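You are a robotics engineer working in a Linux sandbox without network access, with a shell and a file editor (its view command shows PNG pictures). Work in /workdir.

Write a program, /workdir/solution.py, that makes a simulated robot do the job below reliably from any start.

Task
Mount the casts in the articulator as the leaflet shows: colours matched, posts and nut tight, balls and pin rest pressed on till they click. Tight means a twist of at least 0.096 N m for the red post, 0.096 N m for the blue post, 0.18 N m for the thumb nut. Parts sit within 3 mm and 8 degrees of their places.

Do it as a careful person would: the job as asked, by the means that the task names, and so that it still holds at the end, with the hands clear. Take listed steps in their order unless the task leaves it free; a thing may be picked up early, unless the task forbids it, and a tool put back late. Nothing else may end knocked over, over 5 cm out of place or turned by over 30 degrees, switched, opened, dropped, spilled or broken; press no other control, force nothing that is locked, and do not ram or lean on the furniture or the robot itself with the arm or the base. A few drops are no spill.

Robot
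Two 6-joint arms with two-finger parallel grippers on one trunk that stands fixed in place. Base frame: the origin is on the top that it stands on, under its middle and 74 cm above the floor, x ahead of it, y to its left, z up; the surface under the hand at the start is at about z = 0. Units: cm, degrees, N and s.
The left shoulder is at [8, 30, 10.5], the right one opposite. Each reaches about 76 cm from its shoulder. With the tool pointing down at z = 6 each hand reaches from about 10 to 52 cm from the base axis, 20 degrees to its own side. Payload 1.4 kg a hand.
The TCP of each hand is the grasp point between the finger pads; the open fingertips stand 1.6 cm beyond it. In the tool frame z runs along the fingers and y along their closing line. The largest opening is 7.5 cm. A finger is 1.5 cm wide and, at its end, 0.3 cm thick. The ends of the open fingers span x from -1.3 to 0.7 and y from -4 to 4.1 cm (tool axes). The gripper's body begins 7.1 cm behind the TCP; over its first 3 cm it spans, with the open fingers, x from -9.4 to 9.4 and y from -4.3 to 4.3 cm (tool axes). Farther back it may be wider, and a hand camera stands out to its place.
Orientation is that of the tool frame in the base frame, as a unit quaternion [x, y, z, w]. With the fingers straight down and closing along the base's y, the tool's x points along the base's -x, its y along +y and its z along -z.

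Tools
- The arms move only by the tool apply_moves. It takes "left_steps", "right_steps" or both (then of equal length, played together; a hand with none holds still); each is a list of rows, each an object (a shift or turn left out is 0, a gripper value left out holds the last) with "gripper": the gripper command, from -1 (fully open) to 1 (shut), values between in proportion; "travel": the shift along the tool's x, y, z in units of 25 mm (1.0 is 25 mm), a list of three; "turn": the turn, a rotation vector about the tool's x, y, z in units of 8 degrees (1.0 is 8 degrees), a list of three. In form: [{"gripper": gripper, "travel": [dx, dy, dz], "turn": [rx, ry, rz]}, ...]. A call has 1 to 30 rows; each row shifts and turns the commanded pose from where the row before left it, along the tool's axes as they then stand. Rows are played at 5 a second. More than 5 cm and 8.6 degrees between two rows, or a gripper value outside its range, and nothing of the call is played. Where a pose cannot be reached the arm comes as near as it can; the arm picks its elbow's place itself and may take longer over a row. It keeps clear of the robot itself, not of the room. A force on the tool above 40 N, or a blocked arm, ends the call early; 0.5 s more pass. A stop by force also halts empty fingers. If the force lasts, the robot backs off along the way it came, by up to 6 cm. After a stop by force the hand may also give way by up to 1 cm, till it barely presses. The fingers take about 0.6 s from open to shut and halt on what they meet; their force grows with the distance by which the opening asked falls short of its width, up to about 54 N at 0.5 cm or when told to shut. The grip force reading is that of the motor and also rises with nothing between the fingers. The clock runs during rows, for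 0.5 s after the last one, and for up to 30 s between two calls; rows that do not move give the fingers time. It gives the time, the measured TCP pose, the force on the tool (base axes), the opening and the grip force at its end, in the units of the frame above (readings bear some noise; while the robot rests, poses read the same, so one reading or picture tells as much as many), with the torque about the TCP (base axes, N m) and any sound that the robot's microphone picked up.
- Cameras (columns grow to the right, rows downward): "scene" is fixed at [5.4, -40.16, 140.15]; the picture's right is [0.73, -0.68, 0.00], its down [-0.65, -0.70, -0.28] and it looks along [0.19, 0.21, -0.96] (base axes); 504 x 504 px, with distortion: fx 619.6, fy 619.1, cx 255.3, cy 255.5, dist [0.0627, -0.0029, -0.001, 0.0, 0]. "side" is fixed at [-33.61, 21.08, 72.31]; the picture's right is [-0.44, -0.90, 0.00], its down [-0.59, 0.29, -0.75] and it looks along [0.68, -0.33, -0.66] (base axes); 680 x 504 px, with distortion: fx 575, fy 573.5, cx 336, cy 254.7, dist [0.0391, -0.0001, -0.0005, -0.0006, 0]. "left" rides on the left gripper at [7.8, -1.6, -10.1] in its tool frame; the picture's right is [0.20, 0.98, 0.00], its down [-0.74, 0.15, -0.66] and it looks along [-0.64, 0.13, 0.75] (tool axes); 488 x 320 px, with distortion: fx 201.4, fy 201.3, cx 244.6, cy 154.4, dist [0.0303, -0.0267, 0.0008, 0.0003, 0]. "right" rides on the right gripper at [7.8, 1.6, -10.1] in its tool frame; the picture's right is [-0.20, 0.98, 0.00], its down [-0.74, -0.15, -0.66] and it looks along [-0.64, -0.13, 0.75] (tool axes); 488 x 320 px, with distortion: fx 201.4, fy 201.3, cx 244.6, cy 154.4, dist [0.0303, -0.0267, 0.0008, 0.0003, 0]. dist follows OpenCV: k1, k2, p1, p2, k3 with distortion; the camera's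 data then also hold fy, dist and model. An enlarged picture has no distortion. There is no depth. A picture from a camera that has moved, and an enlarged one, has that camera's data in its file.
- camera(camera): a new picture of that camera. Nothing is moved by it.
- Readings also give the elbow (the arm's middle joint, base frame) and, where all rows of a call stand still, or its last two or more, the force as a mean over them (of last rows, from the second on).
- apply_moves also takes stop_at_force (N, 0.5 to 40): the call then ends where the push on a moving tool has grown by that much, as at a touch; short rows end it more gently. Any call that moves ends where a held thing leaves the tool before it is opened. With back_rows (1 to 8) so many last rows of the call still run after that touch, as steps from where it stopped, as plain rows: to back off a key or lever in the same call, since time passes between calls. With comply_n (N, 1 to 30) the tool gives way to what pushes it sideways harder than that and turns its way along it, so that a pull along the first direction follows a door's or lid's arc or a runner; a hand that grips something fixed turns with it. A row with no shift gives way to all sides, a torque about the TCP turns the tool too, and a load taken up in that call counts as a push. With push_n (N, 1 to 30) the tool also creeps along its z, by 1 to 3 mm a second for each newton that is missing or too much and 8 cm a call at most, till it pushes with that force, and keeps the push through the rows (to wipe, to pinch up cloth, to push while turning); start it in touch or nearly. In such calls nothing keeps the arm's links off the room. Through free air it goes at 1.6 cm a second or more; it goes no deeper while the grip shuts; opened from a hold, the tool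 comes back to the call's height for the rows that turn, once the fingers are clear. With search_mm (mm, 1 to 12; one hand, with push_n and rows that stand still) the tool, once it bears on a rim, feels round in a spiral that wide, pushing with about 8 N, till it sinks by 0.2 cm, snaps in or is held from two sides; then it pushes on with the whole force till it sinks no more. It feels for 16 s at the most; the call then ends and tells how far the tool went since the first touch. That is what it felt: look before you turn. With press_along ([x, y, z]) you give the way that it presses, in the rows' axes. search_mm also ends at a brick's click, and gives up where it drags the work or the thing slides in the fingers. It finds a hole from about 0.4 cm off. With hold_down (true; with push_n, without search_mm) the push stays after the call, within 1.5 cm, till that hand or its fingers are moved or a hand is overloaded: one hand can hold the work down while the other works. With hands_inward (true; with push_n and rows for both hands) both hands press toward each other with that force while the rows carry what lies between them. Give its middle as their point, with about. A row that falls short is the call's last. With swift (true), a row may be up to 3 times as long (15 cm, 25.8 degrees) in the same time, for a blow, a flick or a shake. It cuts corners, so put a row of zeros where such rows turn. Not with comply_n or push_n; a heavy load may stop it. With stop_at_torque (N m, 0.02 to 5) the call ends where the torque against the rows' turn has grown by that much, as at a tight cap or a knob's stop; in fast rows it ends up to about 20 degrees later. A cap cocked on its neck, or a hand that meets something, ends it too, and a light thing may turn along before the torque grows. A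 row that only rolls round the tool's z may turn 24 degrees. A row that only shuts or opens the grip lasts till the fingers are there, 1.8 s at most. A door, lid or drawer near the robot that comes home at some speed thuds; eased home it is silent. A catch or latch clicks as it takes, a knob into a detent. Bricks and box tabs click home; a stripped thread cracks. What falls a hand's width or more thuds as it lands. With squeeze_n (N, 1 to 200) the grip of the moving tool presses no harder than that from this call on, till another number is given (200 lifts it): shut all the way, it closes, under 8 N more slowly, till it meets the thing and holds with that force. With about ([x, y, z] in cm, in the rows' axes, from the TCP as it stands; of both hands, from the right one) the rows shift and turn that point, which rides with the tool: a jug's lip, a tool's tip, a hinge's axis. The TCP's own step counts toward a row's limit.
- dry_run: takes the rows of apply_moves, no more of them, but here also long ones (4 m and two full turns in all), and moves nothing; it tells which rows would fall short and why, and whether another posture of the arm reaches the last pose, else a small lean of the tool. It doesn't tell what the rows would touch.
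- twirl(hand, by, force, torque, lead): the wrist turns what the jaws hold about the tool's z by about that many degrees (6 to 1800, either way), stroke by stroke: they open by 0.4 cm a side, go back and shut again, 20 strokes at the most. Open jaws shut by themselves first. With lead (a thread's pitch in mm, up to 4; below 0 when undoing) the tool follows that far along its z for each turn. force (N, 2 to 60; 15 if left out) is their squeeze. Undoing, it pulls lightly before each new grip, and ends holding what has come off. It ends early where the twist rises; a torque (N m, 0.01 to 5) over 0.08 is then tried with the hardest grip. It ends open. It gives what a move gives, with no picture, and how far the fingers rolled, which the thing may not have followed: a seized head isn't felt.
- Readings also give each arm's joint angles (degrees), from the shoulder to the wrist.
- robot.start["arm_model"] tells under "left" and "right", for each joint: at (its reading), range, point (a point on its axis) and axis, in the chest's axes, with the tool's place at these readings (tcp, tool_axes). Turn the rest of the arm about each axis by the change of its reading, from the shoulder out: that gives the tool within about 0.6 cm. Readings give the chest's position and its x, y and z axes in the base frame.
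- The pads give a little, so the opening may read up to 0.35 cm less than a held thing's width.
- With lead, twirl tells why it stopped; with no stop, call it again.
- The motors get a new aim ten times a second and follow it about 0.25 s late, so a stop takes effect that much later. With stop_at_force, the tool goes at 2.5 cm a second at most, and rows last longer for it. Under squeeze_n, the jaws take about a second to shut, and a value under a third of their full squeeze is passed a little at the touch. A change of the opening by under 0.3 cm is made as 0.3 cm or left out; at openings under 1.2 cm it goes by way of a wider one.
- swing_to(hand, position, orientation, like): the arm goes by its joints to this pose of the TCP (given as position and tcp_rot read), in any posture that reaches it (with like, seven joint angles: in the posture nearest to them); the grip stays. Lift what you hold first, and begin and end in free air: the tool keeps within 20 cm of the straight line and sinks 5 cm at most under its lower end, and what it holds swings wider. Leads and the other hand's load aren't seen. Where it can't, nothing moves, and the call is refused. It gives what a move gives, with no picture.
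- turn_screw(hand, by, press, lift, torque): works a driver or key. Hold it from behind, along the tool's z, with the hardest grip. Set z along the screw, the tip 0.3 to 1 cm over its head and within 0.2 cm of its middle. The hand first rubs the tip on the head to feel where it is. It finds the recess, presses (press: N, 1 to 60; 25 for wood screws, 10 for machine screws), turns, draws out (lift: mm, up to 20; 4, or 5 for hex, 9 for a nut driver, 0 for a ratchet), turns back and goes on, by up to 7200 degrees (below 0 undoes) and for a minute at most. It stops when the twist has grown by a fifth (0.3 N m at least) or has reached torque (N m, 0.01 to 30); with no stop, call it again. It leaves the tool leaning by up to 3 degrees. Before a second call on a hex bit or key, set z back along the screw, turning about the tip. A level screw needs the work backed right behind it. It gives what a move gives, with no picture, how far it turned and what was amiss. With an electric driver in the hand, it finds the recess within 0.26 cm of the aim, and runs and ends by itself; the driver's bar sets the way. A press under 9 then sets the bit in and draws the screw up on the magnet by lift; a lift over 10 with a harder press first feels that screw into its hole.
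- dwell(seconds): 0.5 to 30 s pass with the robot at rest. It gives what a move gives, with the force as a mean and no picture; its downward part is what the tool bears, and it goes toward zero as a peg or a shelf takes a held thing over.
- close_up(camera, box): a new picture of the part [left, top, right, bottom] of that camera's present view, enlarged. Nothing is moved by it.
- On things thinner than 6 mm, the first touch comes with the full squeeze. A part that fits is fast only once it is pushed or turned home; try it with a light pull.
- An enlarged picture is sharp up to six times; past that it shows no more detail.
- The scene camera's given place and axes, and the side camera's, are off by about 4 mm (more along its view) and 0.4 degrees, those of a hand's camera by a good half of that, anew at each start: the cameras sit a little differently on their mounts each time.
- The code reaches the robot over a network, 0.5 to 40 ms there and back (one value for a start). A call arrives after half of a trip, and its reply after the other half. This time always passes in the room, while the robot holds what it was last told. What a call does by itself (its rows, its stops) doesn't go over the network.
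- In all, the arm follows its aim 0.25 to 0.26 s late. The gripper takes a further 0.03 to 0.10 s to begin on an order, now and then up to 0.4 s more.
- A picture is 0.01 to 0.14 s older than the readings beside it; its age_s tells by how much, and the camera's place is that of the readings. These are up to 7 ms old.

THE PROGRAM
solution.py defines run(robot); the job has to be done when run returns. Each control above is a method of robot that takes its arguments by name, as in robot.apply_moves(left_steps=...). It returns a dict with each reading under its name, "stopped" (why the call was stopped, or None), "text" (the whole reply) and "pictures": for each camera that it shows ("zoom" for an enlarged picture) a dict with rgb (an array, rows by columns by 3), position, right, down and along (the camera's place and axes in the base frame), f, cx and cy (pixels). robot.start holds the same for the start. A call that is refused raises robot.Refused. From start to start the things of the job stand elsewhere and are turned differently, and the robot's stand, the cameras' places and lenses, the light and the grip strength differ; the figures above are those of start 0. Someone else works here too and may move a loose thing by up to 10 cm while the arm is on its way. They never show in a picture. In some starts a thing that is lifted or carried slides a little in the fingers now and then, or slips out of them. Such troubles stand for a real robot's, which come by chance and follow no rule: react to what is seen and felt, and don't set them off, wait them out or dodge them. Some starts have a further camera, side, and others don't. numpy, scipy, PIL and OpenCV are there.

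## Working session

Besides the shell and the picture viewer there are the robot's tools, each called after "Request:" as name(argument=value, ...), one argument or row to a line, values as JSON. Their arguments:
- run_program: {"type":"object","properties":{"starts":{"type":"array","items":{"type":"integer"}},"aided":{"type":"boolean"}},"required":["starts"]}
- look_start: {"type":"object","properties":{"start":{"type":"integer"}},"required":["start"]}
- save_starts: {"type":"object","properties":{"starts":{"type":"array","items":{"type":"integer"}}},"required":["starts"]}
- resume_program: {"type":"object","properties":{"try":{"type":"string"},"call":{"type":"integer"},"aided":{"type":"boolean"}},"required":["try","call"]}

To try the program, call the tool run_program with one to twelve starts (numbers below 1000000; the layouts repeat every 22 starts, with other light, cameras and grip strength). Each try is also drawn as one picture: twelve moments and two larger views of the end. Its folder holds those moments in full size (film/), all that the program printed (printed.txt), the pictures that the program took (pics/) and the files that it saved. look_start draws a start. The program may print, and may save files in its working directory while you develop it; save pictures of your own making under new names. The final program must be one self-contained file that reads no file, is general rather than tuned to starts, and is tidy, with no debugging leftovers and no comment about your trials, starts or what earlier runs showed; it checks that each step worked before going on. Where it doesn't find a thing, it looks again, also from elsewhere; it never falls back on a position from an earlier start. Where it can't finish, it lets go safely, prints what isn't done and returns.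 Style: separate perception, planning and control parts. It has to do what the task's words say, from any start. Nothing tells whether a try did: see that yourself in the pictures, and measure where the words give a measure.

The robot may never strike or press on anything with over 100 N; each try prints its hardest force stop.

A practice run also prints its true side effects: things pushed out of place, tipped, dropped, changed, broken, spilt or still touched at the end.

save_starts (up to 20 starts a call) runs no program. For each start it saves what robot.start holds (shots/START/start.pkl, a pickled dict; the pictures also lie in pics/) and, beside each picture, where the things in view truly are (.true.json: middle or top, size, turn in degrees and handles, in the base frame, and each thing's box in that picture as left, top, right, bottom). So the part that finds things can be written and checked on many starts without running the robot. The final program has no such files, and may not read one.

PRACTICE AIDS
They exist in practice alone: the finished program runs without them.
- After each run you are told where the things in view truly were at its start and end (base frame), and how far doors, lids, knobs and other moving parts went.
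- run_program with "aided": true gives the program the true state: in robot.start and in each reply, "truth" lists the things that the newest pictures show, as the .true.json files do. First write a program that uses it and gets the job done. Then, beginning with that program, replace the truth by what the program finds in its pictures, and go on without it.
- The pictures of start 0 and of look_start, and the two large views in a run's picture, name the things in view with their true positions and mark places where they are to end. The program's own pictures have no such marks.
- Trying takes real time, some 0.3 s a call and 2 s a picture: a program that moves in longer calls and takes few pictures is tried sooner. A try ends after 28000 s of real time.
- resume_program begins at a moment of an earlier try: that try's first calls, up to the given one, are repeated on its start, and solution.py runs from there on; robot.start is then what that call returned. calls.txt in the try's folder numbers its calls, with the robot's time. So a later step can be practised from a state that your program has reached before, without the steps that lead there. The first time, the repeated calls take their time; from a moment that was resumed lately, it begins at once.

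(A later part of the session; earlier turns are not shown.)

```bash
cd /workdir && cat src/c_vision.py src/c_weyes.py
```

```text
# ======================================================================================
# Perception: fitting shapes to pictures
# ======================================================================================


class Picture:
    """A picture without distortion, and the pose that the robot gives for its camera."""

    def __init__(self, data):
        self.rgb = np.ascontiguousarray(data["rgb"], np.float32)
        self.size = np.array(self.rgb.shape[1::-1])
        self.focal, self.centre = data["f"], np.array([data["cx"], data["cy"]]) - 0.5
        self.read_pose = camera_pose(data)
        self._gradients = {}

    def project(self, points):
        return self.focal * points[..., :2] / np.maximum(points[..., 2:], 0.5) + self.centre

    def inside(self, pixels, border=3):
        return ((pixels > border) & (pixels < self.size - 1 - border)).all(-1)

    def gradients(self, blur):
        """The colour gradients along columns and rows, and the brightness, at one blur."""
        if blur not in self._gradients:
            soft = cv2.GaussianBlur(self.rgb, (0, 0), blur)
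            slopes = [cv2.Sobel(soft, cv2.CV_32F, dx, 1 - dx, scale=1 / 8) for dx in (1, 0)]
            self._gradients[blur] = *slopes, cv2.GaussianBlur(self.rgb.mean(2), (0, 0), 2 * blur) + 25
        return self._gradients[blur]


def camera_pose(data):
    return pose(data["position"], rot(rotvec(np.array([data["right"], data["down"], data["along"]]).T)))


def sample(image, pixels):
    grid = np.ascontiguousarray(pixels, np.float32).reshape(pixels.shape[0], -1, 2)
    return cv2.remap(image, grid, None, cv2.INTER_LINEAR, borderMode=cv2.BORDER_REPLICATE).reshape(
        pixels.shape[:-1] + image.shape[2:])


@dataclass
class Outline:
    """The edge points of a shape that a picture should show."""
    points: np.ndarray
    pixels: np.ndarray
    normals: np.ndarray
    weights: np.ndarray
    rim: np.ndarray
    swell: np.ndarray


def visible_outline(picture, shape, T, others=()):
    """The outline of a shape at pose T in the camera's frame; others (shape, pose) may hide it."""
    eye = inverse(T)[:3, 3]
    points, tangents, lengths, outward, rim = shape.outline(eye)
    placed = carry(T, points)
    pixels = picture.project(placed)
    shown = np.flatnonzero(picture.inside(pixels) & (placed[:, 2] > 2))
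    for other, P in [(shape, T), *others]:
        probes = carry(inverse(P) @ T, points[shown] + 0.04 * outward[shown])
        its_eye, free = inverse(P)[:3, 3], np.ones(len(shown), bool)
        if (norm(np.cross(unit(probes - its_eye), other.centre - its_eye)) < other.radius).any():
            for solid in other.solids:
                free &= ~solid.blocks(its_eye, probes)
        shown = shown[free]
    along = (picture.project(placed[shown] + 0.01 * tangents[shown] @ T[:3, :3].T) - pixels[shown]) / 0.01
    normals = unit(along)[:, ::-1] * (1, -1)
    outside = picture.project(placed[shown] + 0.01 * outward[shown] @ T[:3, :3].T) - pixels[shown]
    swell = (outside * normals).sum(1) / 0.01
    return Outline(points[shown], pixels[shown], normals, lengths[shown] * norm(along), rim[shown], swell)


def edge_candidates(picture, outline, reach, blur, count=4):
    """The strongest edges near each outline point: their offsets along its normal, and strengths."""
    gx, gy, brightness = picture.gradients(blur)
    step = max(0.5, blur / 2)
    offsets = np.arange(-np.ceil(reach / step) - 1, np.ceil(reach / step) + 2) * step
    n = outline.normals[:, None]
    t = n[..., ::-1] * (1, -1)
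    places = outline.pixels[:, None] + offsets[:, None] * n
    dx, dy = (sum(sample(g, places + s * t) for s in (-1.5, 0, 1.5)) / 3 for g in (gx, gy))
    across, along = (norm(dx * v[..., :1] + dy * v[..., 1:]) for v in (n, t))
    left, middle, right = across[:, :-2], across[:, 1:-1], across[:, 2:]
    peak = (middle > left) & (middle >= right) & picture.inside(places[:, 1:-1], 1)
    contrast = np.maximum(across - 1.5 * along, 0)[:, 1:-1] * blur / sample(brightness, places[:, 1:-1])
    strength = np.where(peak, contrast ** 2 / (contrast ** 2 + 0.04 ** 2), 0)
    exact = offsets[1:-1] + step * np.clip((right - left) / (2 * (2 * middle - left - right) + 1e-9), -0.5, 0.5)
    best = np.argsort(-strength * np.exp(-0.5 * (exact / reach) ** 2), 1)[:, :count]
    return np.take_along_axis(exact, best, 1), np.take_along_axis(strength, best, 1)


def edge_misses(picture, outline, candidates, T, width):
    """For the shape at pose T: each outline point's way to its edge, and the trust in that."""
    offsets, strengths = candidates
    moved = ((picture.project(carry(T, outline.points)) - outline.pixels) * outline.normals).sum(1)
    misses = offsets - moved[:, None]
    likely = strengths * np.exp(-0.5 * (misses / width) ** 2)
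    total = likely.sum(1)
    return (likely * misses).sum(1) / (total + 1e-9), total / (total + 0.25)


def pixel_slopes(picture, points, normals, T):
    """How far points of a shape move along these directions of the picture with a step of T."""
    placed = carry(T, points)
    pull = picture.focal / placed[:, 2:] * np.c_[normals, -(normals * placed[:, :2]).sum(1) / placed[:, 2]] @ T[:3, :3]
    return np.c_[pull, np.cross(points, pull)]


def best_shift(picture, outlines, covariance):
    """The shift in the picture that lays outlines best on its edges, given the shift's covariance."""
    pixels, normals, weights = (np.concatenate([getattr(o, k) for o in outlines]) for k in ("pixels", "normals", "weights"))
    gx, gy, brightness = picture.gradients(1.5)
    doubled = np.stack([(gx * gx - gy * gy).sum(2), 2 * (gx * gy).sum(2)], -1)
    doubled /= (norm(doubled) + (0.03 * brightness) ** 2)[..., None]
    reach = int(np.clip(3.5 * np.sqrt(covariance.diagonal().max()), 4, 160))
    field_ = cv2.GaussianBlur(doubled.astype(np.float32), (0, 0), np.clip(reach / 25, 1, 3))
    stamp = np.zeros_like(field_)
    columns, rows = np.round(pixels).astype(int).clip(0, picture.size - 1).T
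    np.add.at(stamp, (rows, columns), weights[:, None] * np.c_[normals[:, 0] ** 2 - normals[:, 1] ** 2, 2 * normals.prod(1)])
    score = cv2.matchTemplate(cv2.copyMakeBorder(field_, *[reach] * 4, cv2.BORDER_CONSTANT), stamp, cv2.TM_CCORR)
    shifts = np.stack(np.meshgrid(*[np.arange(-reach, reach + 1.0)] * 2), -1)
    unlikely = (shifts @ np.linalg.inv(covariance + 4 * np.eye(2)) * shifts).sum(-1)
    return shifts.reshape(-1, 2)[(score / score.max() - 0.02 * unlikely).argmax()]


SWELL = 0.04


@dataclass
class Fit:
    """A shape's pose in the camera's frame, and what the picture alone says about a step from it."""
    pose: np.ndarray
    information: np.ndarray
    gradient: np.ndarray
    match: float
    length: float

    @property
    def good(self):
        return self.match > 0.45 and self.length > 2


def first_guess(picture, outlines, poses, covariance, groups, scale):
    """Steps that shift each group of outlines in turn onto the picture's edges."""
    steps = np.zeros(len(covariance))
    for group in groups:
        group = [k for k in group if len(outlines[k].points) > 5]
        slope, total = np.zeros((2, len(steps))), sum(outlines[k].weights.sum() for k in group)
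        for k in group:
            middle = np.tile(outlines[k].points.mean(0), (2, 1))
            slope[:, 6 * k:6 * k + 6] = pixel_slopes(picture, middle, np.eye(2), poses[k]) * outlines[k].weights.sum() / total
        doubt = slope @ covariance @ slope.T
        if np.sqrt(doubt.trace()) > 0.12 * scale:
            moved = [(outlines[k], poses[k] @ nudge(steps[6 * k:6 * k + 6])) for k in group]
            shift = best_shift(picture, [replace(o, pixels=picture.project(carry(T, o.points))) for o, T in moved], doubt)
            gain = covariance @ slope.T @ np.linalg.inv(doubt + (0.04 * scale) ** 2 * np.eye(2))
            steps, covariance = steps + gain @ shift, covariance - gain @ slope @ covariance
    return steps


def fit_shapes(picture, shapes, poses, covariance, others=(), groups=(), start=None):
    """Fit shapes whose expected poses in the camera's frame have this joint covariance.

    Others (shape, pose) only hide them. The search sets out from the steps in start, and first
    shifts each group of shapes as a whole. A shape may look thicker or thinner by about SWELL,
    so its thickness says little about its distance.
    """
    count = len(shapes)
    steps = np.zeros((count, 6)) if start is None else start.reshape(count, 6).copy()

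    def placed():
        return [T @ nudge(s) for T, s in zip(poses, steps)]

    def outlines():
        now = list(zip(shapes, placed()))
        return [visible_outline(picture, *now[k], now[:k] + now[k + 1:] + list(others)) for k in range(count)]

    def evidence(seen, found, width):
        information, gradient, trusts = np.zeros((count, 6, 6)), np.zeros((count, 6)), [np.zeros(0)] * count
        for k, (outline, candidates, T) in enumerate(zip(seen, found, placed())):
            if candidates is not None:
                miss, trusts[k] = edge_misses(picture, outline, candidates, T, width)
                slope = np.c_[pixel_slopes(picture, outline.points, outline.normals, T), outline.swell]
                weighted = slope.T * trusts[k] * outline.weights / (25 * width ** 2)
                full, pull = weighted @ slope, weighted @ miss
                share = full[:6, 6] / (full[6, 6] + SWELL ** -2)
                information[k], gradient[k] = full[:6, :6] - np.outer(share, full[6, :6]), pull[:6] - share * pull[6]
        return information, gradient, trusts

    scale = picture.focal / np.mean([max(point(T, s.centre)[2], 5) for s, T in zip(shapes, poses)])
    if groups:
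        steps += first_guess(picture, outlines(), placed(), covariance, groups, scale).reshape(count, 6)
    fine = float(np.clip(0.025 * scale, 0.7, 1.2))
    for width in (np.array([0.16, 0.09, 0.05, 0]) * scale).clip(fine):
        seen = outlines()
        blur = 1.0 if width < 3.5 else 1.5
        found = [edge_candidates(picture, o, 3 * width, blur) if len(o.points) else None for o in seen]
        for _ in range(5):
            information, gradient, _ = evidence(seen, found, width)
            information = block_diag(*information)
            pulled = gradient.ravel() + information @ steps.ravel()
            steps = (covariance @ np.linalg.solve(np.eye(6 * count) + information @ covariance, pulled)).reshape(-1, 6)
    fits = []
    for outline, T, information, gradient, trust in zip(seen, placed(), *evidence(seen, found, fine)):
        weights = outline.weights * np.where(outline.rim, 1, 0.5)
        match = float(trust @ weights / (weights.sum() + 1e-9) / 0.8)
        fits.append(Fit(T, information, gradient, match, outline.weights.sum() / scale))
    return fits


# ======================================================================================
# Perception: looking at known things
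# ======================================================================================

SIDES = ("left", "right")
SURE_MATCH = 0.58
SURPRISING = 20
MAST = Blob(np.array([(0, 0, z, 5.5 if z < 12 else 2.6) for z in range(2, 80, 3)], float))


def reading_pose(reading, side):
    return pose(reading[f"{side}_position"], Rotation.from_quat(reading[f"{side}_tcp_rot"]).as_matrix())


class Eyes:
    """Takes enlarged pictures, fits the things in them and hands the result to the belief."""

    def __init__(self, robot, belief):
        self.robot, self.belief = robot, belief
        self.lenses = {name: Picture(robot.start["pictures"][name]) for name in SIDES + ("scene",)}
        self.openings = {side: robot.start[f"{side}_grip_width"] for side in SIDES}
        self.viewpoints, self.random = {}, np.random.default_rng(0)
        belief.put("scene camera", None, self.lenses["scene"].read_pose, spread((0.35, 0.35, 0.6), 0.35))
        for side in SIDES:
            mount = inverse(reading_pose(robot.start, side)) @ self.lenses[side].read_pose
            belief.put(f"{side} camera", side, mount, spread((0.22, 0.22, 0.3), 0.3))

    def picture(self, camera, points, margin):
        """An enlarged picture around points of the room, with a margin in cm."""
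        lens = self.lenses[camera]
        seen = carry(inverse(self.belief.pose(f"{camera} camera")), points)
        pixels = lens.project(seen).clip(0, lens.size)
        reach = (pixels.max(0) - pixels.min(0)) / 2 + margin * lens.focal / max(np.median(seen[:, 2]), 5)
        half = lens.size / 2 * np.clip((2 * reach / lens.size).max(), 1 / 6, 0.995)
        middle = np.clip((pixels.max(0) + pixels.min(0)) / 2, half + 0.1, lens.size - half - 0.1)
        reply = self.robot.close_up(camera=camera, box=np.r_[middle - half, middle + half].tolist())
        return Picture(reply["pictures"]["zoom"])

    def whole_picture(self, camera):
        reply = self.robot.close_up(camera=camera, box=[0, 0, *self.lenses[camera].size.tolist()])
        return Picture(reply["pictures"]["zoom"])

    def look(self, camera, names, focus=None):
        """Look at the named things, or at points of them; returns how well each one matched."""
        if focus is None:
            focus = np.vstack([carry(self.belief.pose(n), SHAPES[n].corners) for n in names])
        doubt = np.sqrt(self.belief.expect(names, f"{camera} camera")[1].diagonal().reshape(-1, 6)[:, :3].sum(1).max())
        return self.study(self.picture(camera, focus, 0.7 + 2.5 * doubt), camera, names)

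    def arms_in(self, camera):
        """What hides things from a camera: the arms' shapes, with their poses in its frame."""
        back = inverse(self.belief.pose(f"{camera} camera"))
        shapes = [(hand_shape(self.openings[side]), back @ self.belief.pose(side)) for side in SIDES]
        shapes.append((MAST, back))
        for side, hand in self.belief.hands.items():
            if side != camera:
                balls = arm_balls(hand, side, hand.joints, self.openings[side])
                shapes.append((Blob(balls[(balls[:, 3] > 1.4) | (balls[:, 3] == 0.9)] + (0, 0, 0, 0.3)), back))
        return shapes

    def study(self, picture, camera, names):
        fits = self.fit(picture, camera, names)
        self.absorb(camera, fits, names[0])
        return fits

    def fit(self, picture, camera, names):
        """Fit the named things, and the other parts in view, to a picture."""
        belief, frame = self.belief, f"{camera} camera"
        back = inverse(belief.pose(frame))
        in_view = {n: back @ belief.pose(n) for n in belief.known(SHAPES)}
        in_view = {n: T for n, T in in_view.items() if n in names or shows(picture, SHAPES[n], T)}
        fitted = [n for n in in_view if n in names or n not in SCENERY]
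        fitted = sorted(fitted, key=lambda n: (n not in names, -SHAPES[n].radius))[:max(len(names), 7)]
        others = self.arms_in(camera) + [(SHAPES[n], T) for n, T in in_view.items() if n not in fitted]
        shapes, (poses, covariance) = [SHAPES[n] for n in fitted], belief.expect(fitted, frame)
        covariance = covariance + block_diag(*map(leeway, shapes, poses))
        named = [k for k, n in enumerate(fitted) if n in names]
        groups = [[k for k, n in enumerate(fitted) if belief.root(n) != camera]] + [[k] for k in named]
        best = None
        for widen, scatter in self._searches(covariance):
            doubt = widen ** 2 * covariance
            start = scatter * self.random.multivariate_normal(np.zeros(len(doubt)), doubt, check_valid="ignore", method="eigh")
            fits = fit_shapes(picture, shapes, poses, doubt, others, groups, start)
            score = sum(f.length * (f.match - 0.3) for f in fits) / (1 + 0.04 * widen)
            if best is None or score > best[0]:
                best = score, fits
            if all(best[1][k].match > SURE_MATCH or best[1][k].length < 12 * (k > 0) for k in named):
                break
        return dict(zip(fitted, best[1]))

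    @staticmethod
    def _searches(covariance):
        """For each search in turn: how much wider than the doubt it is, and how far off it sets out."""
        turn = np.sqrt(covariance.diagonal().reshape(-1, 6)[:, 3:].sum(1).max())
        count = 10 if turn > 4.5 * DEG else 3 if turn > 3 * DEG else 0
        return [(1, 0), (3, 0)] + [(1, 0.8)] * count

    def absorb(self, camera, fits, subject):
        """Hand fits to the belief. Like views err alike, so each thing has an image that is a little off it.

        A surprising fit counts only for the subject of the look and for things that plainly match.
        """
        belief, frame, findings = self.belief, f"{camera} camera", {}
        fits = {name: fit for name, fit in fits.items() if fit.good}
        for name, fit in fits.items():
            image, eye = f"{name} as {camera} sees it", inverse(fit.pose)[:3, 3]
            if image not in belief.frames:
                belief.put(image, name, np.eye(4), np.zeros((6, 6)))
            change = norm(eye - self.viewpoints.get(image, -1e3 * eye)) / norm(eye - SHAPES[name].centre)
            self.viewpoints[image] = eye
            offness = np.linalg.inv(fit.information / 4 + np.linalg.inv(leeway(SHAPES[name], fit.pose)))
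            belief.fade(image, 0.97 * np.exp(-change / 0.6), offness)
            findings[name] = image, frame, fit.pose, fit.information, fit.gradient
        for name, fit in fits.items():
            plain = fit.match > SURE_MATCH and (name == subject or belief.frames[name].parent is None and fit.length > 8)
            for size in 0.05 * 1.6 ** np.arange(8):
                if belief.surprise(*findings[name]) < SURPRISING:
                    break
                if not plain:
                    del findings[name]
                    break
                if belief.frames[name].parent is None:
                    belief.stir(name, size, 4 * size)
                else:
                    belief.loosen(name, spread(size, 8 * size))
                if camera in SIDES and belief.frames[name].parent is None:
                    belief.shake(camera, size)
        if findings:
            belief.absorb(list(findings.values()))


def leeway(shape, T):
    """How far off a shape at the pose T in a camera's frame may seem to be; most of all in its distance."""
    sight = inverse(T)[:3, 3] - shape.centre
    covariance = spread(0.06, 0.07 / shape.radius / DEG)
    covariance[:3, :3] += np.outer(sight, sight) * (0.06 / shape.radius) ** 2
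    about_centre = adjoint(pose(shape.centre))
    return about_centre @ covariance @ about_centre.T


def shows(picture, shape, T):
    corners = carry(T, shape.corners[::3])
    return (picture.inside(picture.project(corners)) & (corners[:, 2] > 3)).mean() > 0.15
```

```bash
cd /workdir && cat src/c_xfinder.py src/d_kinematics.py src/e_room.py
```

```text
# ======================================================================================
# Perception: finding things on the table
# ======================================================================================

# Logarithms of red over green, of blue over green and of brightness, each against the table's: means, deviations.
COLOURS = {
    "table": ((0, 0.01, -0.05), (0.045, 0.055, 0.28)),
    "white": ((-0.14, 0.15, 0.63), (0.045, 0.05, 0.25)),
    "paper": ((-0.13, 0.13, 0.46), (0.045, 0.05, 0.3)),
    "grey": ((-0.13, 0.15, 0.25), (0.06, 0.06, 0.28)),
    "black": ((-0.11, 0.14, -0.6), (0.07, 0.08, 0.38)),
    "slate": ((-0.3, 0.28, 0.2), (0.08, 0.08, 0.3)),
    "red": ((0.7, 0.1, -0.2), (0.27, 0.08, 0.3)),
    "pink": ((0.69, 0.21, 0.02), (0.16, 0.06, 0.25)),
    "orange": ((0.38, -0.43, 0.07), (0.1, 0.16, 0.22)),
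    "yellow": ((-0.04, -0.22, 0.3), (0.045, 0.08, 0.26)),
    "green": ((-0.75, -0.26, -0.08), (0.22, 0.1, 0.24)),
    "blue": ((-0.52, 0.58, -0.06), (0.22, 0.18, 0.3)),
}
ROBOT_COLOURS = ("white", "paper", "grey", "black", "slate")
WORKSPACE = np.array([(-12.0, -66.0), (92.0, 70.0)])
TABLE_MIDDLE = np.array([(8.0, -22.0), (44.0, 32.0)])
GLANCES = np.vstack([Z, unit(level(circle(0.55)[::5], 1))])


def shades(rgb):
    logs = np.log(rgb + 6)
    return np.stack([logs[..., 0] - logs[..., 1], logs[..., 2] - logs[..., 1], logs.mean(-1)], -1)


def commonest_shade(samples, start):
    """The middle of the crowd of shades whose hue is near that of start."""
    for width in (0.1, 0.06):
        start = np.average(samples, 0, np.exp(-(norm((samples - start)[:, :2]) / width) ** 2) + 1e-9)
    return start


@dataclass
class Probes:
    """Points in and around a thing that show the same colour from most directions above it."""
    points: np.ndarray
    colours: np.ndarray
    weights: np.ndarray
    size: float

    def core(self):
        """The indices of the innermost probes of each of the thing's own colours."""
        order = np.argsort(norm(self.points[:, :2]))
        return np.concatenate([order[self.colours[order] == k][:2] for k in np.unique(self.colours) if k])


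def make_probes(parts, blur):
    """Probes for shapes at poses (shape, pose) that stand together on the table, for a picture with this blur (cm)."""
    corners = np.vstack([carry(T, shape.corners) for shape, T in parts])
    size = norm(corners[:, :2]).max()
    random, border = np.random.default_rng(0), 0.9 + 0.1 * size
    inner = np.vstack([carry(T, random.dirichlet(np.full(len(s.corners), 2 / len(s.corners)), 150) @ s.corners)
                       for shape, T in parts for s in shape.solids]
                      + [carry(T, level(random.dirichlet(np.ones(len(m.outline)), 20) @ m.outline, m.z))
                         for shape, T in parts for m in shape.marks])
    edges = np.vstack([carry(T, shape.points) for shape, T in parts])
    edges = random.choice(edges[edges[:, 2] < 12], 400)
    around = edges + level(circle(border), 0)[random.integers(ROUND, size=len(edges))] * random.uniform(0.5, 1, (len(edges), 1))
    points, seen = np.vstack([inner, around]), []
    for glance, aside in zip(np.vstack([GLANCES] * 2), level(circle(blur + 0.02 * size), 0)[::2]):
        eye = 150 * glance
        ends = points + aside
        ends = eye + (ends - eye) * eye[2] / (eye[2] - ends[:, 2:])
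        shares, colours = zip(*(shape.colours_seen(point(inverse(T), eye), carry(inverse(T), ends)) for shape, T in parts))
        seen.append(np.where(np.isfinite(shares).any(0), np.array(colours)[np.argmin(shares, 0), np.arange(len(ends))], "table"))
    chosen, colours, weights = [], [], []
    for k, colour in enumerate(COLOURS):
        steady = (np.array(seen) == colour).mean(0)
        fine = np.flatnonzero(steady > 0.8)
        picks = spread_evenly(points[fine], size + (26 if colour == "table" else 14), 2 * blur + 0.04 * size)
        chosen += fine[picks].tolist()
        colours += [k] * len(picks)
        weights += [max(len(picks), 1) ** -0.6] * len(picks)
    return Probes(points[chosen], np.array(colours), np.array(weights) / sum(weights), size)


def spread_evenly(points, count, apart):
    """The indices of up to so many points that lie as far apart as can be."""
    picks, away = [], np.full(len(points), np.inf)
    while len(picks) < count and away.max(initial=0) > apart:
        picks.append(int(away.argmax()))
        away = np.minimum(away, norm(points - points[picks[-1]]))
    return picks


class View:
    """A picture as maps of how well each colour fits, with what is known to hide the table left blank."""
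    BLANK = 0.4

    def __init__(self, picture, where, arms, table=None):
        self.picture, self.back = picture, inverse(where)
        self.blank = np.any([self._covered(shape, T) for shape, T in arms], 0)
        shade = shades(cv2.GaussianBlur(picture.rgb, (0, 0), 0.6))
        if table is None:
            spots = level(grid_of(TABLE_MIDDLE, 1.0), 0)
            spots = spots[self.shows(spots)]
            samples = shade[self._pixels(spots)[:2]] if len(spots) > 100 else shade[::3, ::3].reshape(-1, 3)
            self.table = commonest_shade(samples, np.median(samples, 0))
        else:
            self.table = commonest_shade(shade[::3, ::3].reshape(-1, 3), table)
        shade = (shade - self.table).astype(np.float32)
        likely = np.array([(1 + (((shade - np.float32(mean)) / np.float32(deviation)) ** 2).sum(-1) / 6) ** -4.5
                           for mean, deviation in COLOURS.values()])
        self.maps = likely / (0.8 * likely.max(0) + 0.2 * likely + 0.004)
        for colour, fits in zip(COLOURS, self.maps):
            fits[self.blank] = np.maximum(fits[self.blank] * (colour not in ROBOT_COLOURS), self.BLANK)

    def _covered(self, shape, T):
        """The pixels that a shape at the pose T in the camera's frame covers."""
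        mask = np.zeros(self.picture.rgb.shape[:2], np.uint8)
        if isinstance(shape, Blob):
            centres = carry(T, shape.balls[:, :3])
            for pixel, depth, radius in zip(self.picture.project(centres), centres[:, 2], 1.2 * shape.balls[:, 3]):
                if depth > 2 * radius:
                    cv2.circle(mask, pixel.astype(int).tolist(), int(self.picture.focal * radius / depth), 1, -1)
        else:
            for corners in (carry(T, solid.corners) for solid in shape.solids):
                if corners[:, 2].min() > 1:
                    cv2.fillConvexPoly(mask, cv2.convexHull(self.picture.project(corners).astype(np.int32)), 1)
        return mask > 0

    def hide(self, shape, T):
        """Blank out a thing that is known to be at the pose T in the room."""
        covered = self._covered(shape, self.back @ T)
        self.blank |= covered
        self.maps[:, covered] = self.BLANK

    def _pixels(self, points):
        seen = carry(self.back.astype(np.float32), points.astype(np.float32))
        pixels = self.picture.project(seen)
        columns, rows = np.moveaxis(np.round(pixels).clip(0, self.picture.size - 1).astype(int), -1, 0)
        return rows, columns, self.picture.inside(pixels, 0) & (seen[..., 2] > 2)

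    def fitness(self, points, colours):
        """How well these colours fit at points of the room."""
        rows, columns, inside = self._pixels(points)
        return np.where(inside, self.maps[colours, rows, columns], self.BLANK)

    def score(self, probes, spots, yaw):
        """How well a thing fits at each spot (x, y) with this yaw."""
        return self.fitness(level(spots, 0)[:, None] + probes.points @ rot(yaw * Z).T, probes.colours) @ probes.weights

    def by_colour(self, probes, row):
        """How well each of a thing's own colours fits where a row (score, x, y, yaw) puts it."""
        fitness = self.fitness(carry(flat_pose(*row[1:]), probes.points), probes.colours)
        return np.array([fitness[probes.colours == k].mean() for k in np.unique(probes.colours) if k])

    def shows(self, points):
        rows, columns, inside = self._pixels(points)
        return inside & ~self.blank[rows, columns]

    def suspects(self, probes, spots, yaws):
        """How well a thing fits at the likelier of these spots: rows of score, x, y and yaw, the best first."""
        places, core = level(spots, 0)[:, None], probes.core()
        places = places[self.fitness(places + probes.points[core] * Z, probes.colours[core]).max(1) > self.BLANK - 0.02]
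        if len(places) > 1500:
            places = places[(self.fitness(places + level(circle(probes.size + 2)[::4], 0), 0) > 0.6).sum(1) > 1]
        spots = places[:, 0, :2]
        rows = np.vstack([np.c_[self.score(probes, spots, yaw), spots, np.full(len(spots), yaw)] for yaw in yaws])
        return rows[np.argsort(-rows[:, 0])[:20000]]


def grid_of(bounds, step):
    return np.stack(np.meshgrid(*(np.arange(low, high, step) for low, high in np.transpose(bounds))), -1).reshape(-1, 2)


def distinct(rows, count, apart, turned_by=np.inf):
    """The first few rows (score, x, y, yaw) that differ by a distance or a turn."""
    out = []
    while len(rows) and len(out) < count:
        out.append(rows[0])
        rows = rows[(norm(rows[:, 1:3] - rows[0, 1:3]) > apart) | (np.abs(wrap(rows[:, 3] - rows[0, 3])) > turned_by)]
    return out


class Finder:
    """Searches whole pictures for things by their colours, and makes sure of each by its edges in a closer view."""

    def __init__(self, belief, eyes):
        self.belief, self.eyes = belief, eyes
        for name in SHAPES:
            belief.lose(name)
        for name, T in IN_BOARD.items():
            belief.put(name, "board", T, spread((0.1, 0.1, 0.05), (0.7, 0.7, 0)))

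    def family(self, name):
        """A thing and what rides on it."""
        return [name] + [n for n in SHAPES if self.belief.frames[n].parent == name]

    def probes(self, name, stance, blur):
        return make_probes([(SHAPES[n], stance @ self.belief.relative(n, name)[0]) for n in self.family(name)], blur)

    def view(self, picture, camera, sought=(), table=None):
        view = View(picture, self.belief.pose(f"{camera} camera"), self.eyes.arms_in(camera), table)
        for name in self.belief.known(SHAPES):
            if name not in sought:
                view.hide(SHAPES[name], self.belief.pose(name))
        return view

    def search(self, camera, names):
        """Look for lost things in all that a camera sees; returns those that stay lost."""
        overview = self.view(self.eyes.whole_picture(camera), camera)
        for name in sorted(names, key=lambda n: -SHAPES[n].radius):
            suspects = []
            for stance in stances(name):
                probes = self.probes(name, stance, 0.3)
                rows = overview.suspects(probes, grid_of(WORKSPACE, 0.35 + 0.06 * probes.size), yaws_for(probes.size, 1.0))
                suspects += [(row, stance) for row in distinct(plausible(name, rows), 3, probes.size) if row[0] > 0.6]
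            suspects.sort(key=lambda suspect: -suspect[0][0])
            if any(self.confirm(camera, name, stance, row, overview.table) for row, stance in suspects[:4]):
                overview.back = inverse(self.belief.pose(f"{camera} camera"))
                for n in self.family(name):
                    overview.hide(SHAPES[n], self.belief.pose(n))
            else:
                self.belief.lose(name)
        return [name for name in names if not self.belief.known([name])]

    def suppose(self, camera, name, stance, row):
        """Believe a thing to rest where a row (score, x, y, yaw) from a camera's picture says."""
        size, frame = SHAPES[name].radius, f"{camera} camera"
        self.belief.put(name, None, flat_pose(*row[1:]) @ stance, spread(0.5, 2) if name in SCENERY else spread(0.01, 0.1))
        self.belief.stir(name, 10, np.clip(16 / size, 5, 12) * (name not in ROUND_PARTS or lies(stance)))
        T = self.belief.relative(name, frame)[0]
        sight = unit(inverse(T)[:3, 3])
        across = (np.eye(3) - np.outer(sight, sight)) / (0.15 + 0.05 * size) ** 2
        self.belief.absorb([(name, frame, T, block_diag(across, np.zeros((3, 3))), np.zeros(6))])

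    def confirm(self, camera, name, stance, row, table):
        """Take a closer look at a suspect; where it is the thing, the belief learns its place."""
        family, probes = self.family(name), self.probes(name, stance, 0.06)
        self.suppose(camera, name, stance, row)
        picture = self.eyes.picture(camera, np.vstack([carry(self.belief.pose(n), SHAPES[n].corners) for n in family]), 3.0)
        view, reach = self.view(picture, camera, family, table), 1 + 0.1 * probes.size
        rows = view.suspects(probes, grid_of([row[1:3] - reach, row[1:3] + reach], reach / 10), yaws_for(probes.size, 0.2))
        rows, tried = plausible(name, rows), []
        for row in distinct(rows, 1 if name in ROUND_PARTS and not lies(stance) else 5, np.inf, 25 * DEG):
            fitness = view.by_colour(probes, row)
            if row[0] > max(rows[0, 0] - 0.1, 0.7) and ("plate" not in name or fitness.min() > 0.45):
                self.suppose(camera, name, stance, row)
                fits = self.eyes.fit(picture, camera, family)
                match = np.average([fits[n].match for n in family], weights=[fits[n].length + 1e-6 for n in family])
                if fits[name].good and match > 0.45 or "ball" in name and row[0] > 0.78:
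                    tried.append((match + row[0], row, fits))
                if match > 0.7:
                    break
        if tried:
            _, row, fits = max(tried, key=lambda t: t[0])
            self.suppose(camera, name, stance, row)
            self.eyes.absorb(camera, fits, name)
        return bool(tried)

    def gone(self, names):
        """Those of the things that the scene camera should see in their places, but doesn't."""
        view = self.view(self.eyes.whole_picture("scene"), "scene", [n for name in names for n in self.family(name)])
        missing = []
        for name in names:
            T = self.belief.pose(name)
            middle = point(T, SHAPES[name].centre) * (1, 1, 0)
            probes = self.probes(name, shifted(T, -middle), 0.3)
            spots = middle[:2] + grid_of([(-0.6, -0.6), (0.7, 0.7)], 0.3)
            fitness = view.by_colour(probes, np.r_[0, spots[view.score(probes, spots, 0).argmax()], 0])
            if view.shows(middle + probes.points).mean() > 0.8 and fitness.max() < 0.55:
                missing.append(name)
        return missing


def plausible(name, rows):
    """The rows (score, x, y, yaw) that may be true: the leaflet faces the robot."""
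    return rows[np.sin(np.arctan2(rows[:, 2], rows[:, 1]) - rows[:, 3]) > 0.3] if name == "leaflet" else rows


def yaws_for(size, step):
    """Yaws between which the far end of a thing of this size moves by about a step."""
    return np.linspace(0, 2 * np.pi, int(np.clip(2 * np.pi * size / step, 16, 90)), endpoint=False)
# ======================================================================================
# Planning: the arms' kinematics and room
# ======================================================================================

JOINTS = [0, 1, 3, 4, 5, 6]
DOWN = np.diag([-1.0, 1.0, -1.0])
FULL_OPENING = 7.5


def angle_about(axis, a, b):
    """The turn about an axis that takes direction a towards direction b."""
    return np.arctan2(np.cross(a, b) @ axis, (a * b).sum(-1) - (a @ axis) * (b @ axis))


class Chain:
    """One arm as the robot describes it: six turning joints, the middle three parallel."""

    def __init__(self, model, chest):
        self.rest = np.array(model["at"])[JOINTS] * DEG
        self.limits = np.array(model["range"])[JOINTS] * DEG
        self.points = np.array(model["point"])[JOINTS] + chest
        self.axes = unit(np.array(model["axis"])[JOINTS])
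        self.tool = pose(np.array(model["tcp"]) + chest, rot(rotvec(np.array(model["tool_axes"]).T)))
        self.wrist = self.points[5] + self.axes[5] * ((self.points[4] - self.points[5]) @ self.axes[5])
        self.foot = self.points[0] * (1, 1, 0)
        self.weights = {1: (12.4, self.points[1:3].mean(0)), 2: (8.5, self.points[2:4].mean(0)), 3: (4.6, self.points[4]),
                        4: (3.5, self.wrist), 5: (7.0, point(self.tool, (-3.5, 0, -9)))}

    def links(self, q):
        """How each link has moved from the rest posture: six poses for each posture."""
        out, T = [], np.eye(4)
        for j in range(6):
            R = rot((q[..., j, None] - self.rest[j]) * self.axes[j])
            T = T @ pose(self.points[j] - R @ self.points[j], R)
            out.append(T)
        return out

    def forward(self, q):
        return self.links(q)[5] @ self.tool

    def rates(self, q, at=(0, 0, 0)):
        """How fast a point of the tool shifts and turns (base axes) with each joint."""
        links = self.links(q)
        place = point(links[5] @ self.tool, at)
        axes = [L[..., :3, :3] @ a for L, a in zip(links, self.axes)]
        return np.stack([np.concatenate([np.cross(a, place - point(L, p)), a], -1)
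                         for L, a, p in zip(links, axes, self.points)], -1)

    def torques(self, q):
        """About what torque (N m) the links' weights put on each joint."""
        links, moment, total, out = self.links(q), 0.0, 0.0, np.zeros(q.shape)
        for j in range(5, 0, -1):
            weight, centre = self.weights[j]
            moment, total = moment + weight * point(links[j], centre), total + weight
            lever, axis = moment - total * point(links[j], self.points[j]), links[j][..., :3, :3] @ self.axes[j]
            out[..., j] = (lever[..., 0] * axis[..., 1] - lever[..., 1] * axis[..., 0]) / 100
        return out

    def slack(self, q):
        return np.minimum(q - self.limits[:, 0], self.limits[:, 1] - q).min(-1)

    def within(self, q, margin=0.3 * DEG):
        return np.clip(q, self.limits[:, 0] + margin, self.limits[:, 1] - margin)

    def solve(self, T):
        """Joint angles (elbow up) for tool poses, and how far they stay inside their range."""
        single = T.ndim == 2
        G = T.reshape(-1, 4, 4) @ inverse(self.tool)
        (a1, a2, a3, a4, a5, a6), (p1, p2, p3, p4) = self.axes, self.points[:4]
        ahead = np.cross(a2, Z)
        wrist = point(G, self.wrist) - p1
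        side = np.arcsin(np.clip((self.wrist - p1) @ a2 / (norm(wrist[:, :2]) + 1e-9), -1, 1))
        t1 = angle_about(a1, ahead, wrist) - side * a1[2]
        back = rot(-t1[:, None] * a1)
        R = back @ G[:, :3, :3]
        roll_axis = R @ a6
        lean = np.cross(a5, a6) @ a2
        t5 = np.sign(lean) * (np.arcsin(np.clip(roll_axis @ a2, -1, 1)) - np.arcsin(a6 @ a2))
        R5 = rot(t5[:, None] * a5)
        pitch = angle_about(a2, R5 @ a6, roll_axis)
        R4 = rot(pitch[:, None] * a2)
        t6 = angle_about(a6, a5, np.swapaxes(R4 @ R5, 1, 2) @ R @ a5)
        reach = (back @ wrist[..., None])[..., 0] + p1 - R4 @ (self.wrist - p4) - p2
        upper, fore = (v - np.multiply.outer(v @ a2, a2) for v in (p3 - p2, p4 - p3))
        span = norm(reach - np.outer(reach @ a2, a2))
        cosine = (span ** 2 - upper @ upper - fore @ fore) / (2 * norm(upper) * norm(fore))
        bend = np.arccos(np.clip(cosine, -1, 1)) - angle_about(a2, upper, fore)
        t2 = angle_about(a2, upper + rot(bend[:, None] * a2) @ fore, reach)
        turns = np.stack([t1, t2, bend * (a3 @ a2), (pitch - t2 - bend) * (a4 @ a2), t5, t6], -1)
        q = wrap(turns + self.rest)
        slack = np.where(np.abs(cosine) < 1, self.slack(q), -np.abs(cosine))
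        return (q[0], slack[0]) if single else (q, slack)
def _finger_balls():
    """Balls (x, y outward from the pad, z, radius) that fill one finger, in tool axes."""
    balls = []
    for z, left, thick in ((1.45, -1.0, 0.3), (1.0, -1.4, 0.42), (0.5, -1.85, 0.56), (0.0, -2.3, 0.7),
                           (-0.7, -3.0, 0.95), (-1.5, -3.9, 1.25), (-2.4, -5.2, 1.7), (-3.4, -7.0, 2.2),
                           (-4.7, -9.4, 2.4)):
        r = thick / 2
        count = int(min(5, np.ceil((0.55 - left) / (2.2 * r)) + 1))
        balls += [(x, r, z, r) for x in np.linspace(left + r, 0.55 - r, count)]
    return np.array(balls)


FINGER_BALLS = _finger_balls()


def hand_balls(opening, camera_side):
    """Balls (x, y, z, radius) that fill the hand with its camera, in tool axes."""
    fingers = [(FINGER_BALLS + (0, opening / 2, 0, 0)) * (1, side, 1, 1) for side in (1, -1)]
    body = [(x, y, -6.7, 1.5) for x in (-8.0, -5.6, -3.2, -0.7) for y in (-3.0, -1.0, 1.0, 3.0)]
    body += [(-4.56, 0, z, 3.4) for z in (-10.0, -13.0, -16.0)] + [(-8.0, 0, -9.7, 2.2)]
    body += [(x, camera_side * (x + 2) / 6.5, -11.7, 0.9) for x in (0.0, 2.0, 4.0, 6.0)]
    body += [(8.6, camera_side * 1.75, -11.0, 1.9)]
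    return np.vstack(fingers + [body])


@functools.cache
def link_balls(chain):
    """Balls that fill the arm's links at the rest posture: (link, balls) pairs."""
    _, shoulder, elbow, pitch, yaw, _ = chain.points
    upward = unit(np.cross(pitch - elbow, chain.axes[1]))
    knee = elbow + 4.5 * upward + 4 * unit(pitch - elbow)

    def row(a, b, count, radius):
        return np.c_[np.linspace(a, b, count), np.full(count, radius)]

    return [(1, row(shoulder + 0.3 * (elbow - shoulder), elbow, 5, 4.6)),
            (2, row(knee, pitch, 7, 4.3)),
            (3, row((pitch + yaw) / 2, yaw, 2, 4.3)),
            (4, row(chain.wrist, chain.wrist, 1, 3.8))]


def placed_balls(T, balls):
    centres = carry(T, balls[..., :3])
    return np.concatenate([centres, np.broadcast_to(balls[..., 3:], centres.shape[:-1] + (1,))], -1)


def arm_balls(hand, side, joints, opening, load=None):
    """Balls that fill an arm, its hand and its load (balls in tool axes), for one or many postures."""
    links = hand.footing @ np.array(hand.chain.links(joints + hand.joint_errors(hand.joints)))
    tool = links[5] @ hand.chain.tool
    balls = [placed_balls(links[k], b) for k, b in link_balls(hand.chain)]
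    balls.append(placed_balls(tool, hand_balls(opening, 1 if side == "right" else -1)))
    return np.concatenate(balls + ([] if load is None else [placed_balls(tool, load)]), -2)


class Room:
    """The table top and upright boxes with rounded corners that an arm has to keep clear of."""

    def __init__(self, boxes):
        poses, self.halves, self.rounding = (np.array(column, np.float32) for column in zip(*boxes))
        self.frames, self.centres = inverse(poses).astype(np.float32), poses[:, :3, 3]
        self.sizes = norm(self.halves)

    def clearance(self, balls, table=0.0):
        """The least free space, up to 5 cm, around each set of balls (n x m x 4)."""
        centres, radii = balls[..., :3].astype(np.float32), balls[..., 3].astype(np.float32)
        least = np.minimum((centres[..., 2] - radii).min(-1) + table, 5.0)
        low, high = (centres - radii[..., None]).min(1), (centres + radii[..., None]).max(1)
        away = norm(np.maximum(np.maximum(low[:, None] - self.centres, self.centres - high[:, None]), 0))
        for k, near in enumerate((away - self.sizes < 5.0).T):
            if not near.any():
                continue
            over = np.abs(centres[near] @ self.frames[k, :3, :3].T + self.frames[k, :3, 3]) - self.halves[k]
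            dx, dy = over[..., 0] + self.rounding[k], over[..., 1] + self.rounding[k]
            flat = np.hypot(np.maximum(dx, 0), np.maximum(dy, 0)) + np.minimum(np.maximum(dx, dy), 0)
            flat -= self.rounding[k]
            tall = over[..., 2]
            distance = np.hypot(np.maximum(flat, 0), np.maximum(tall, 0)) + np.minimum(np.maximum(flat, tall), 0)
            least[near] = np.minimum(least[near], (distance - radii[near]).min(-1))
        return least


JOINT_WEIGHTS = np.array([40.0, 40.0, 35.0, 25.0, 20.0, 14.0])


def joint_way(a, b, step=1.5):
    count = int(np.ceil(norm((b - a) * JOINT_WEIGHTS) / step)) + 1
    return np.linspace(a, b, max(count, 2))


def find_route(start, goal, clearance, draw, margin):
    """Postures that lead from start to goal and keep a margin, except close to their ends."""
    ends = np.array([start, goal])
    at_ends = np.minimum(clearance(ends) - 0.15, margin)

    def free(a, b):
        way = joint_way(a, b)
        away = norm((way[:, None] - ends) * JOINT_WEIGHTS)
        needed = np.minimum((at_ends + 0.1 * away).min(1), margin)
        return all((clearance(way[s]) >= needed[s]).all() for s in (np.s_[len(way) // 2 % 4::4], np.s_[:]))

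    if free(start, goal):
        return [start, goal]
    random = np.random.default_rng(0)
    trees = [([start], [None]), ([goal], [None])]

    def grow(tree, aim, longest):
        nodes, parents = tree
        distances = norm((np.array(nodes) - aim) * JOINT_WEIGHTS)
        k = int(distances.argmin())
        new = nodes[k] + (aim - nodes[k]) * min(1, longest / (distances[k] + 1e-9))
        if not free(nodes[k], new):
            return None
        nodes.append(new)
        parents.append(k)
        return new

    def branch(tree):
        k, out = len(tree[0]) - 1, []
        while k is not None:
            out.append(tree[0][k])
            k = tree[1][k]
        return out

    for turn, aim in enumerate(draw(random)):
        new = grow(trees[turn % 2], aim, random.uniform(6, 30))
        if new is not None and grow(trees[1 - turn % 2], new, np.inf) is not None:
            route = branch(trees[0])[::-1] + branch(trees[1])[1:]
            break
    else:
        return None
    for _ in range(2):
        dense = [route[0]] + [q for a, b in zip(route, route[1:]) for q in joint_way(a, b, 8)[1:]]
        route, k = [dense[0]], 0
        while k < len(dense) - 1:
            k = next((j for j in range(len(dense) - 1, k + 1, -1) if free(dense[k], dense[j])), k + 1)
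            route.append(dense[k])
        route = route[::-1]
    return route
```

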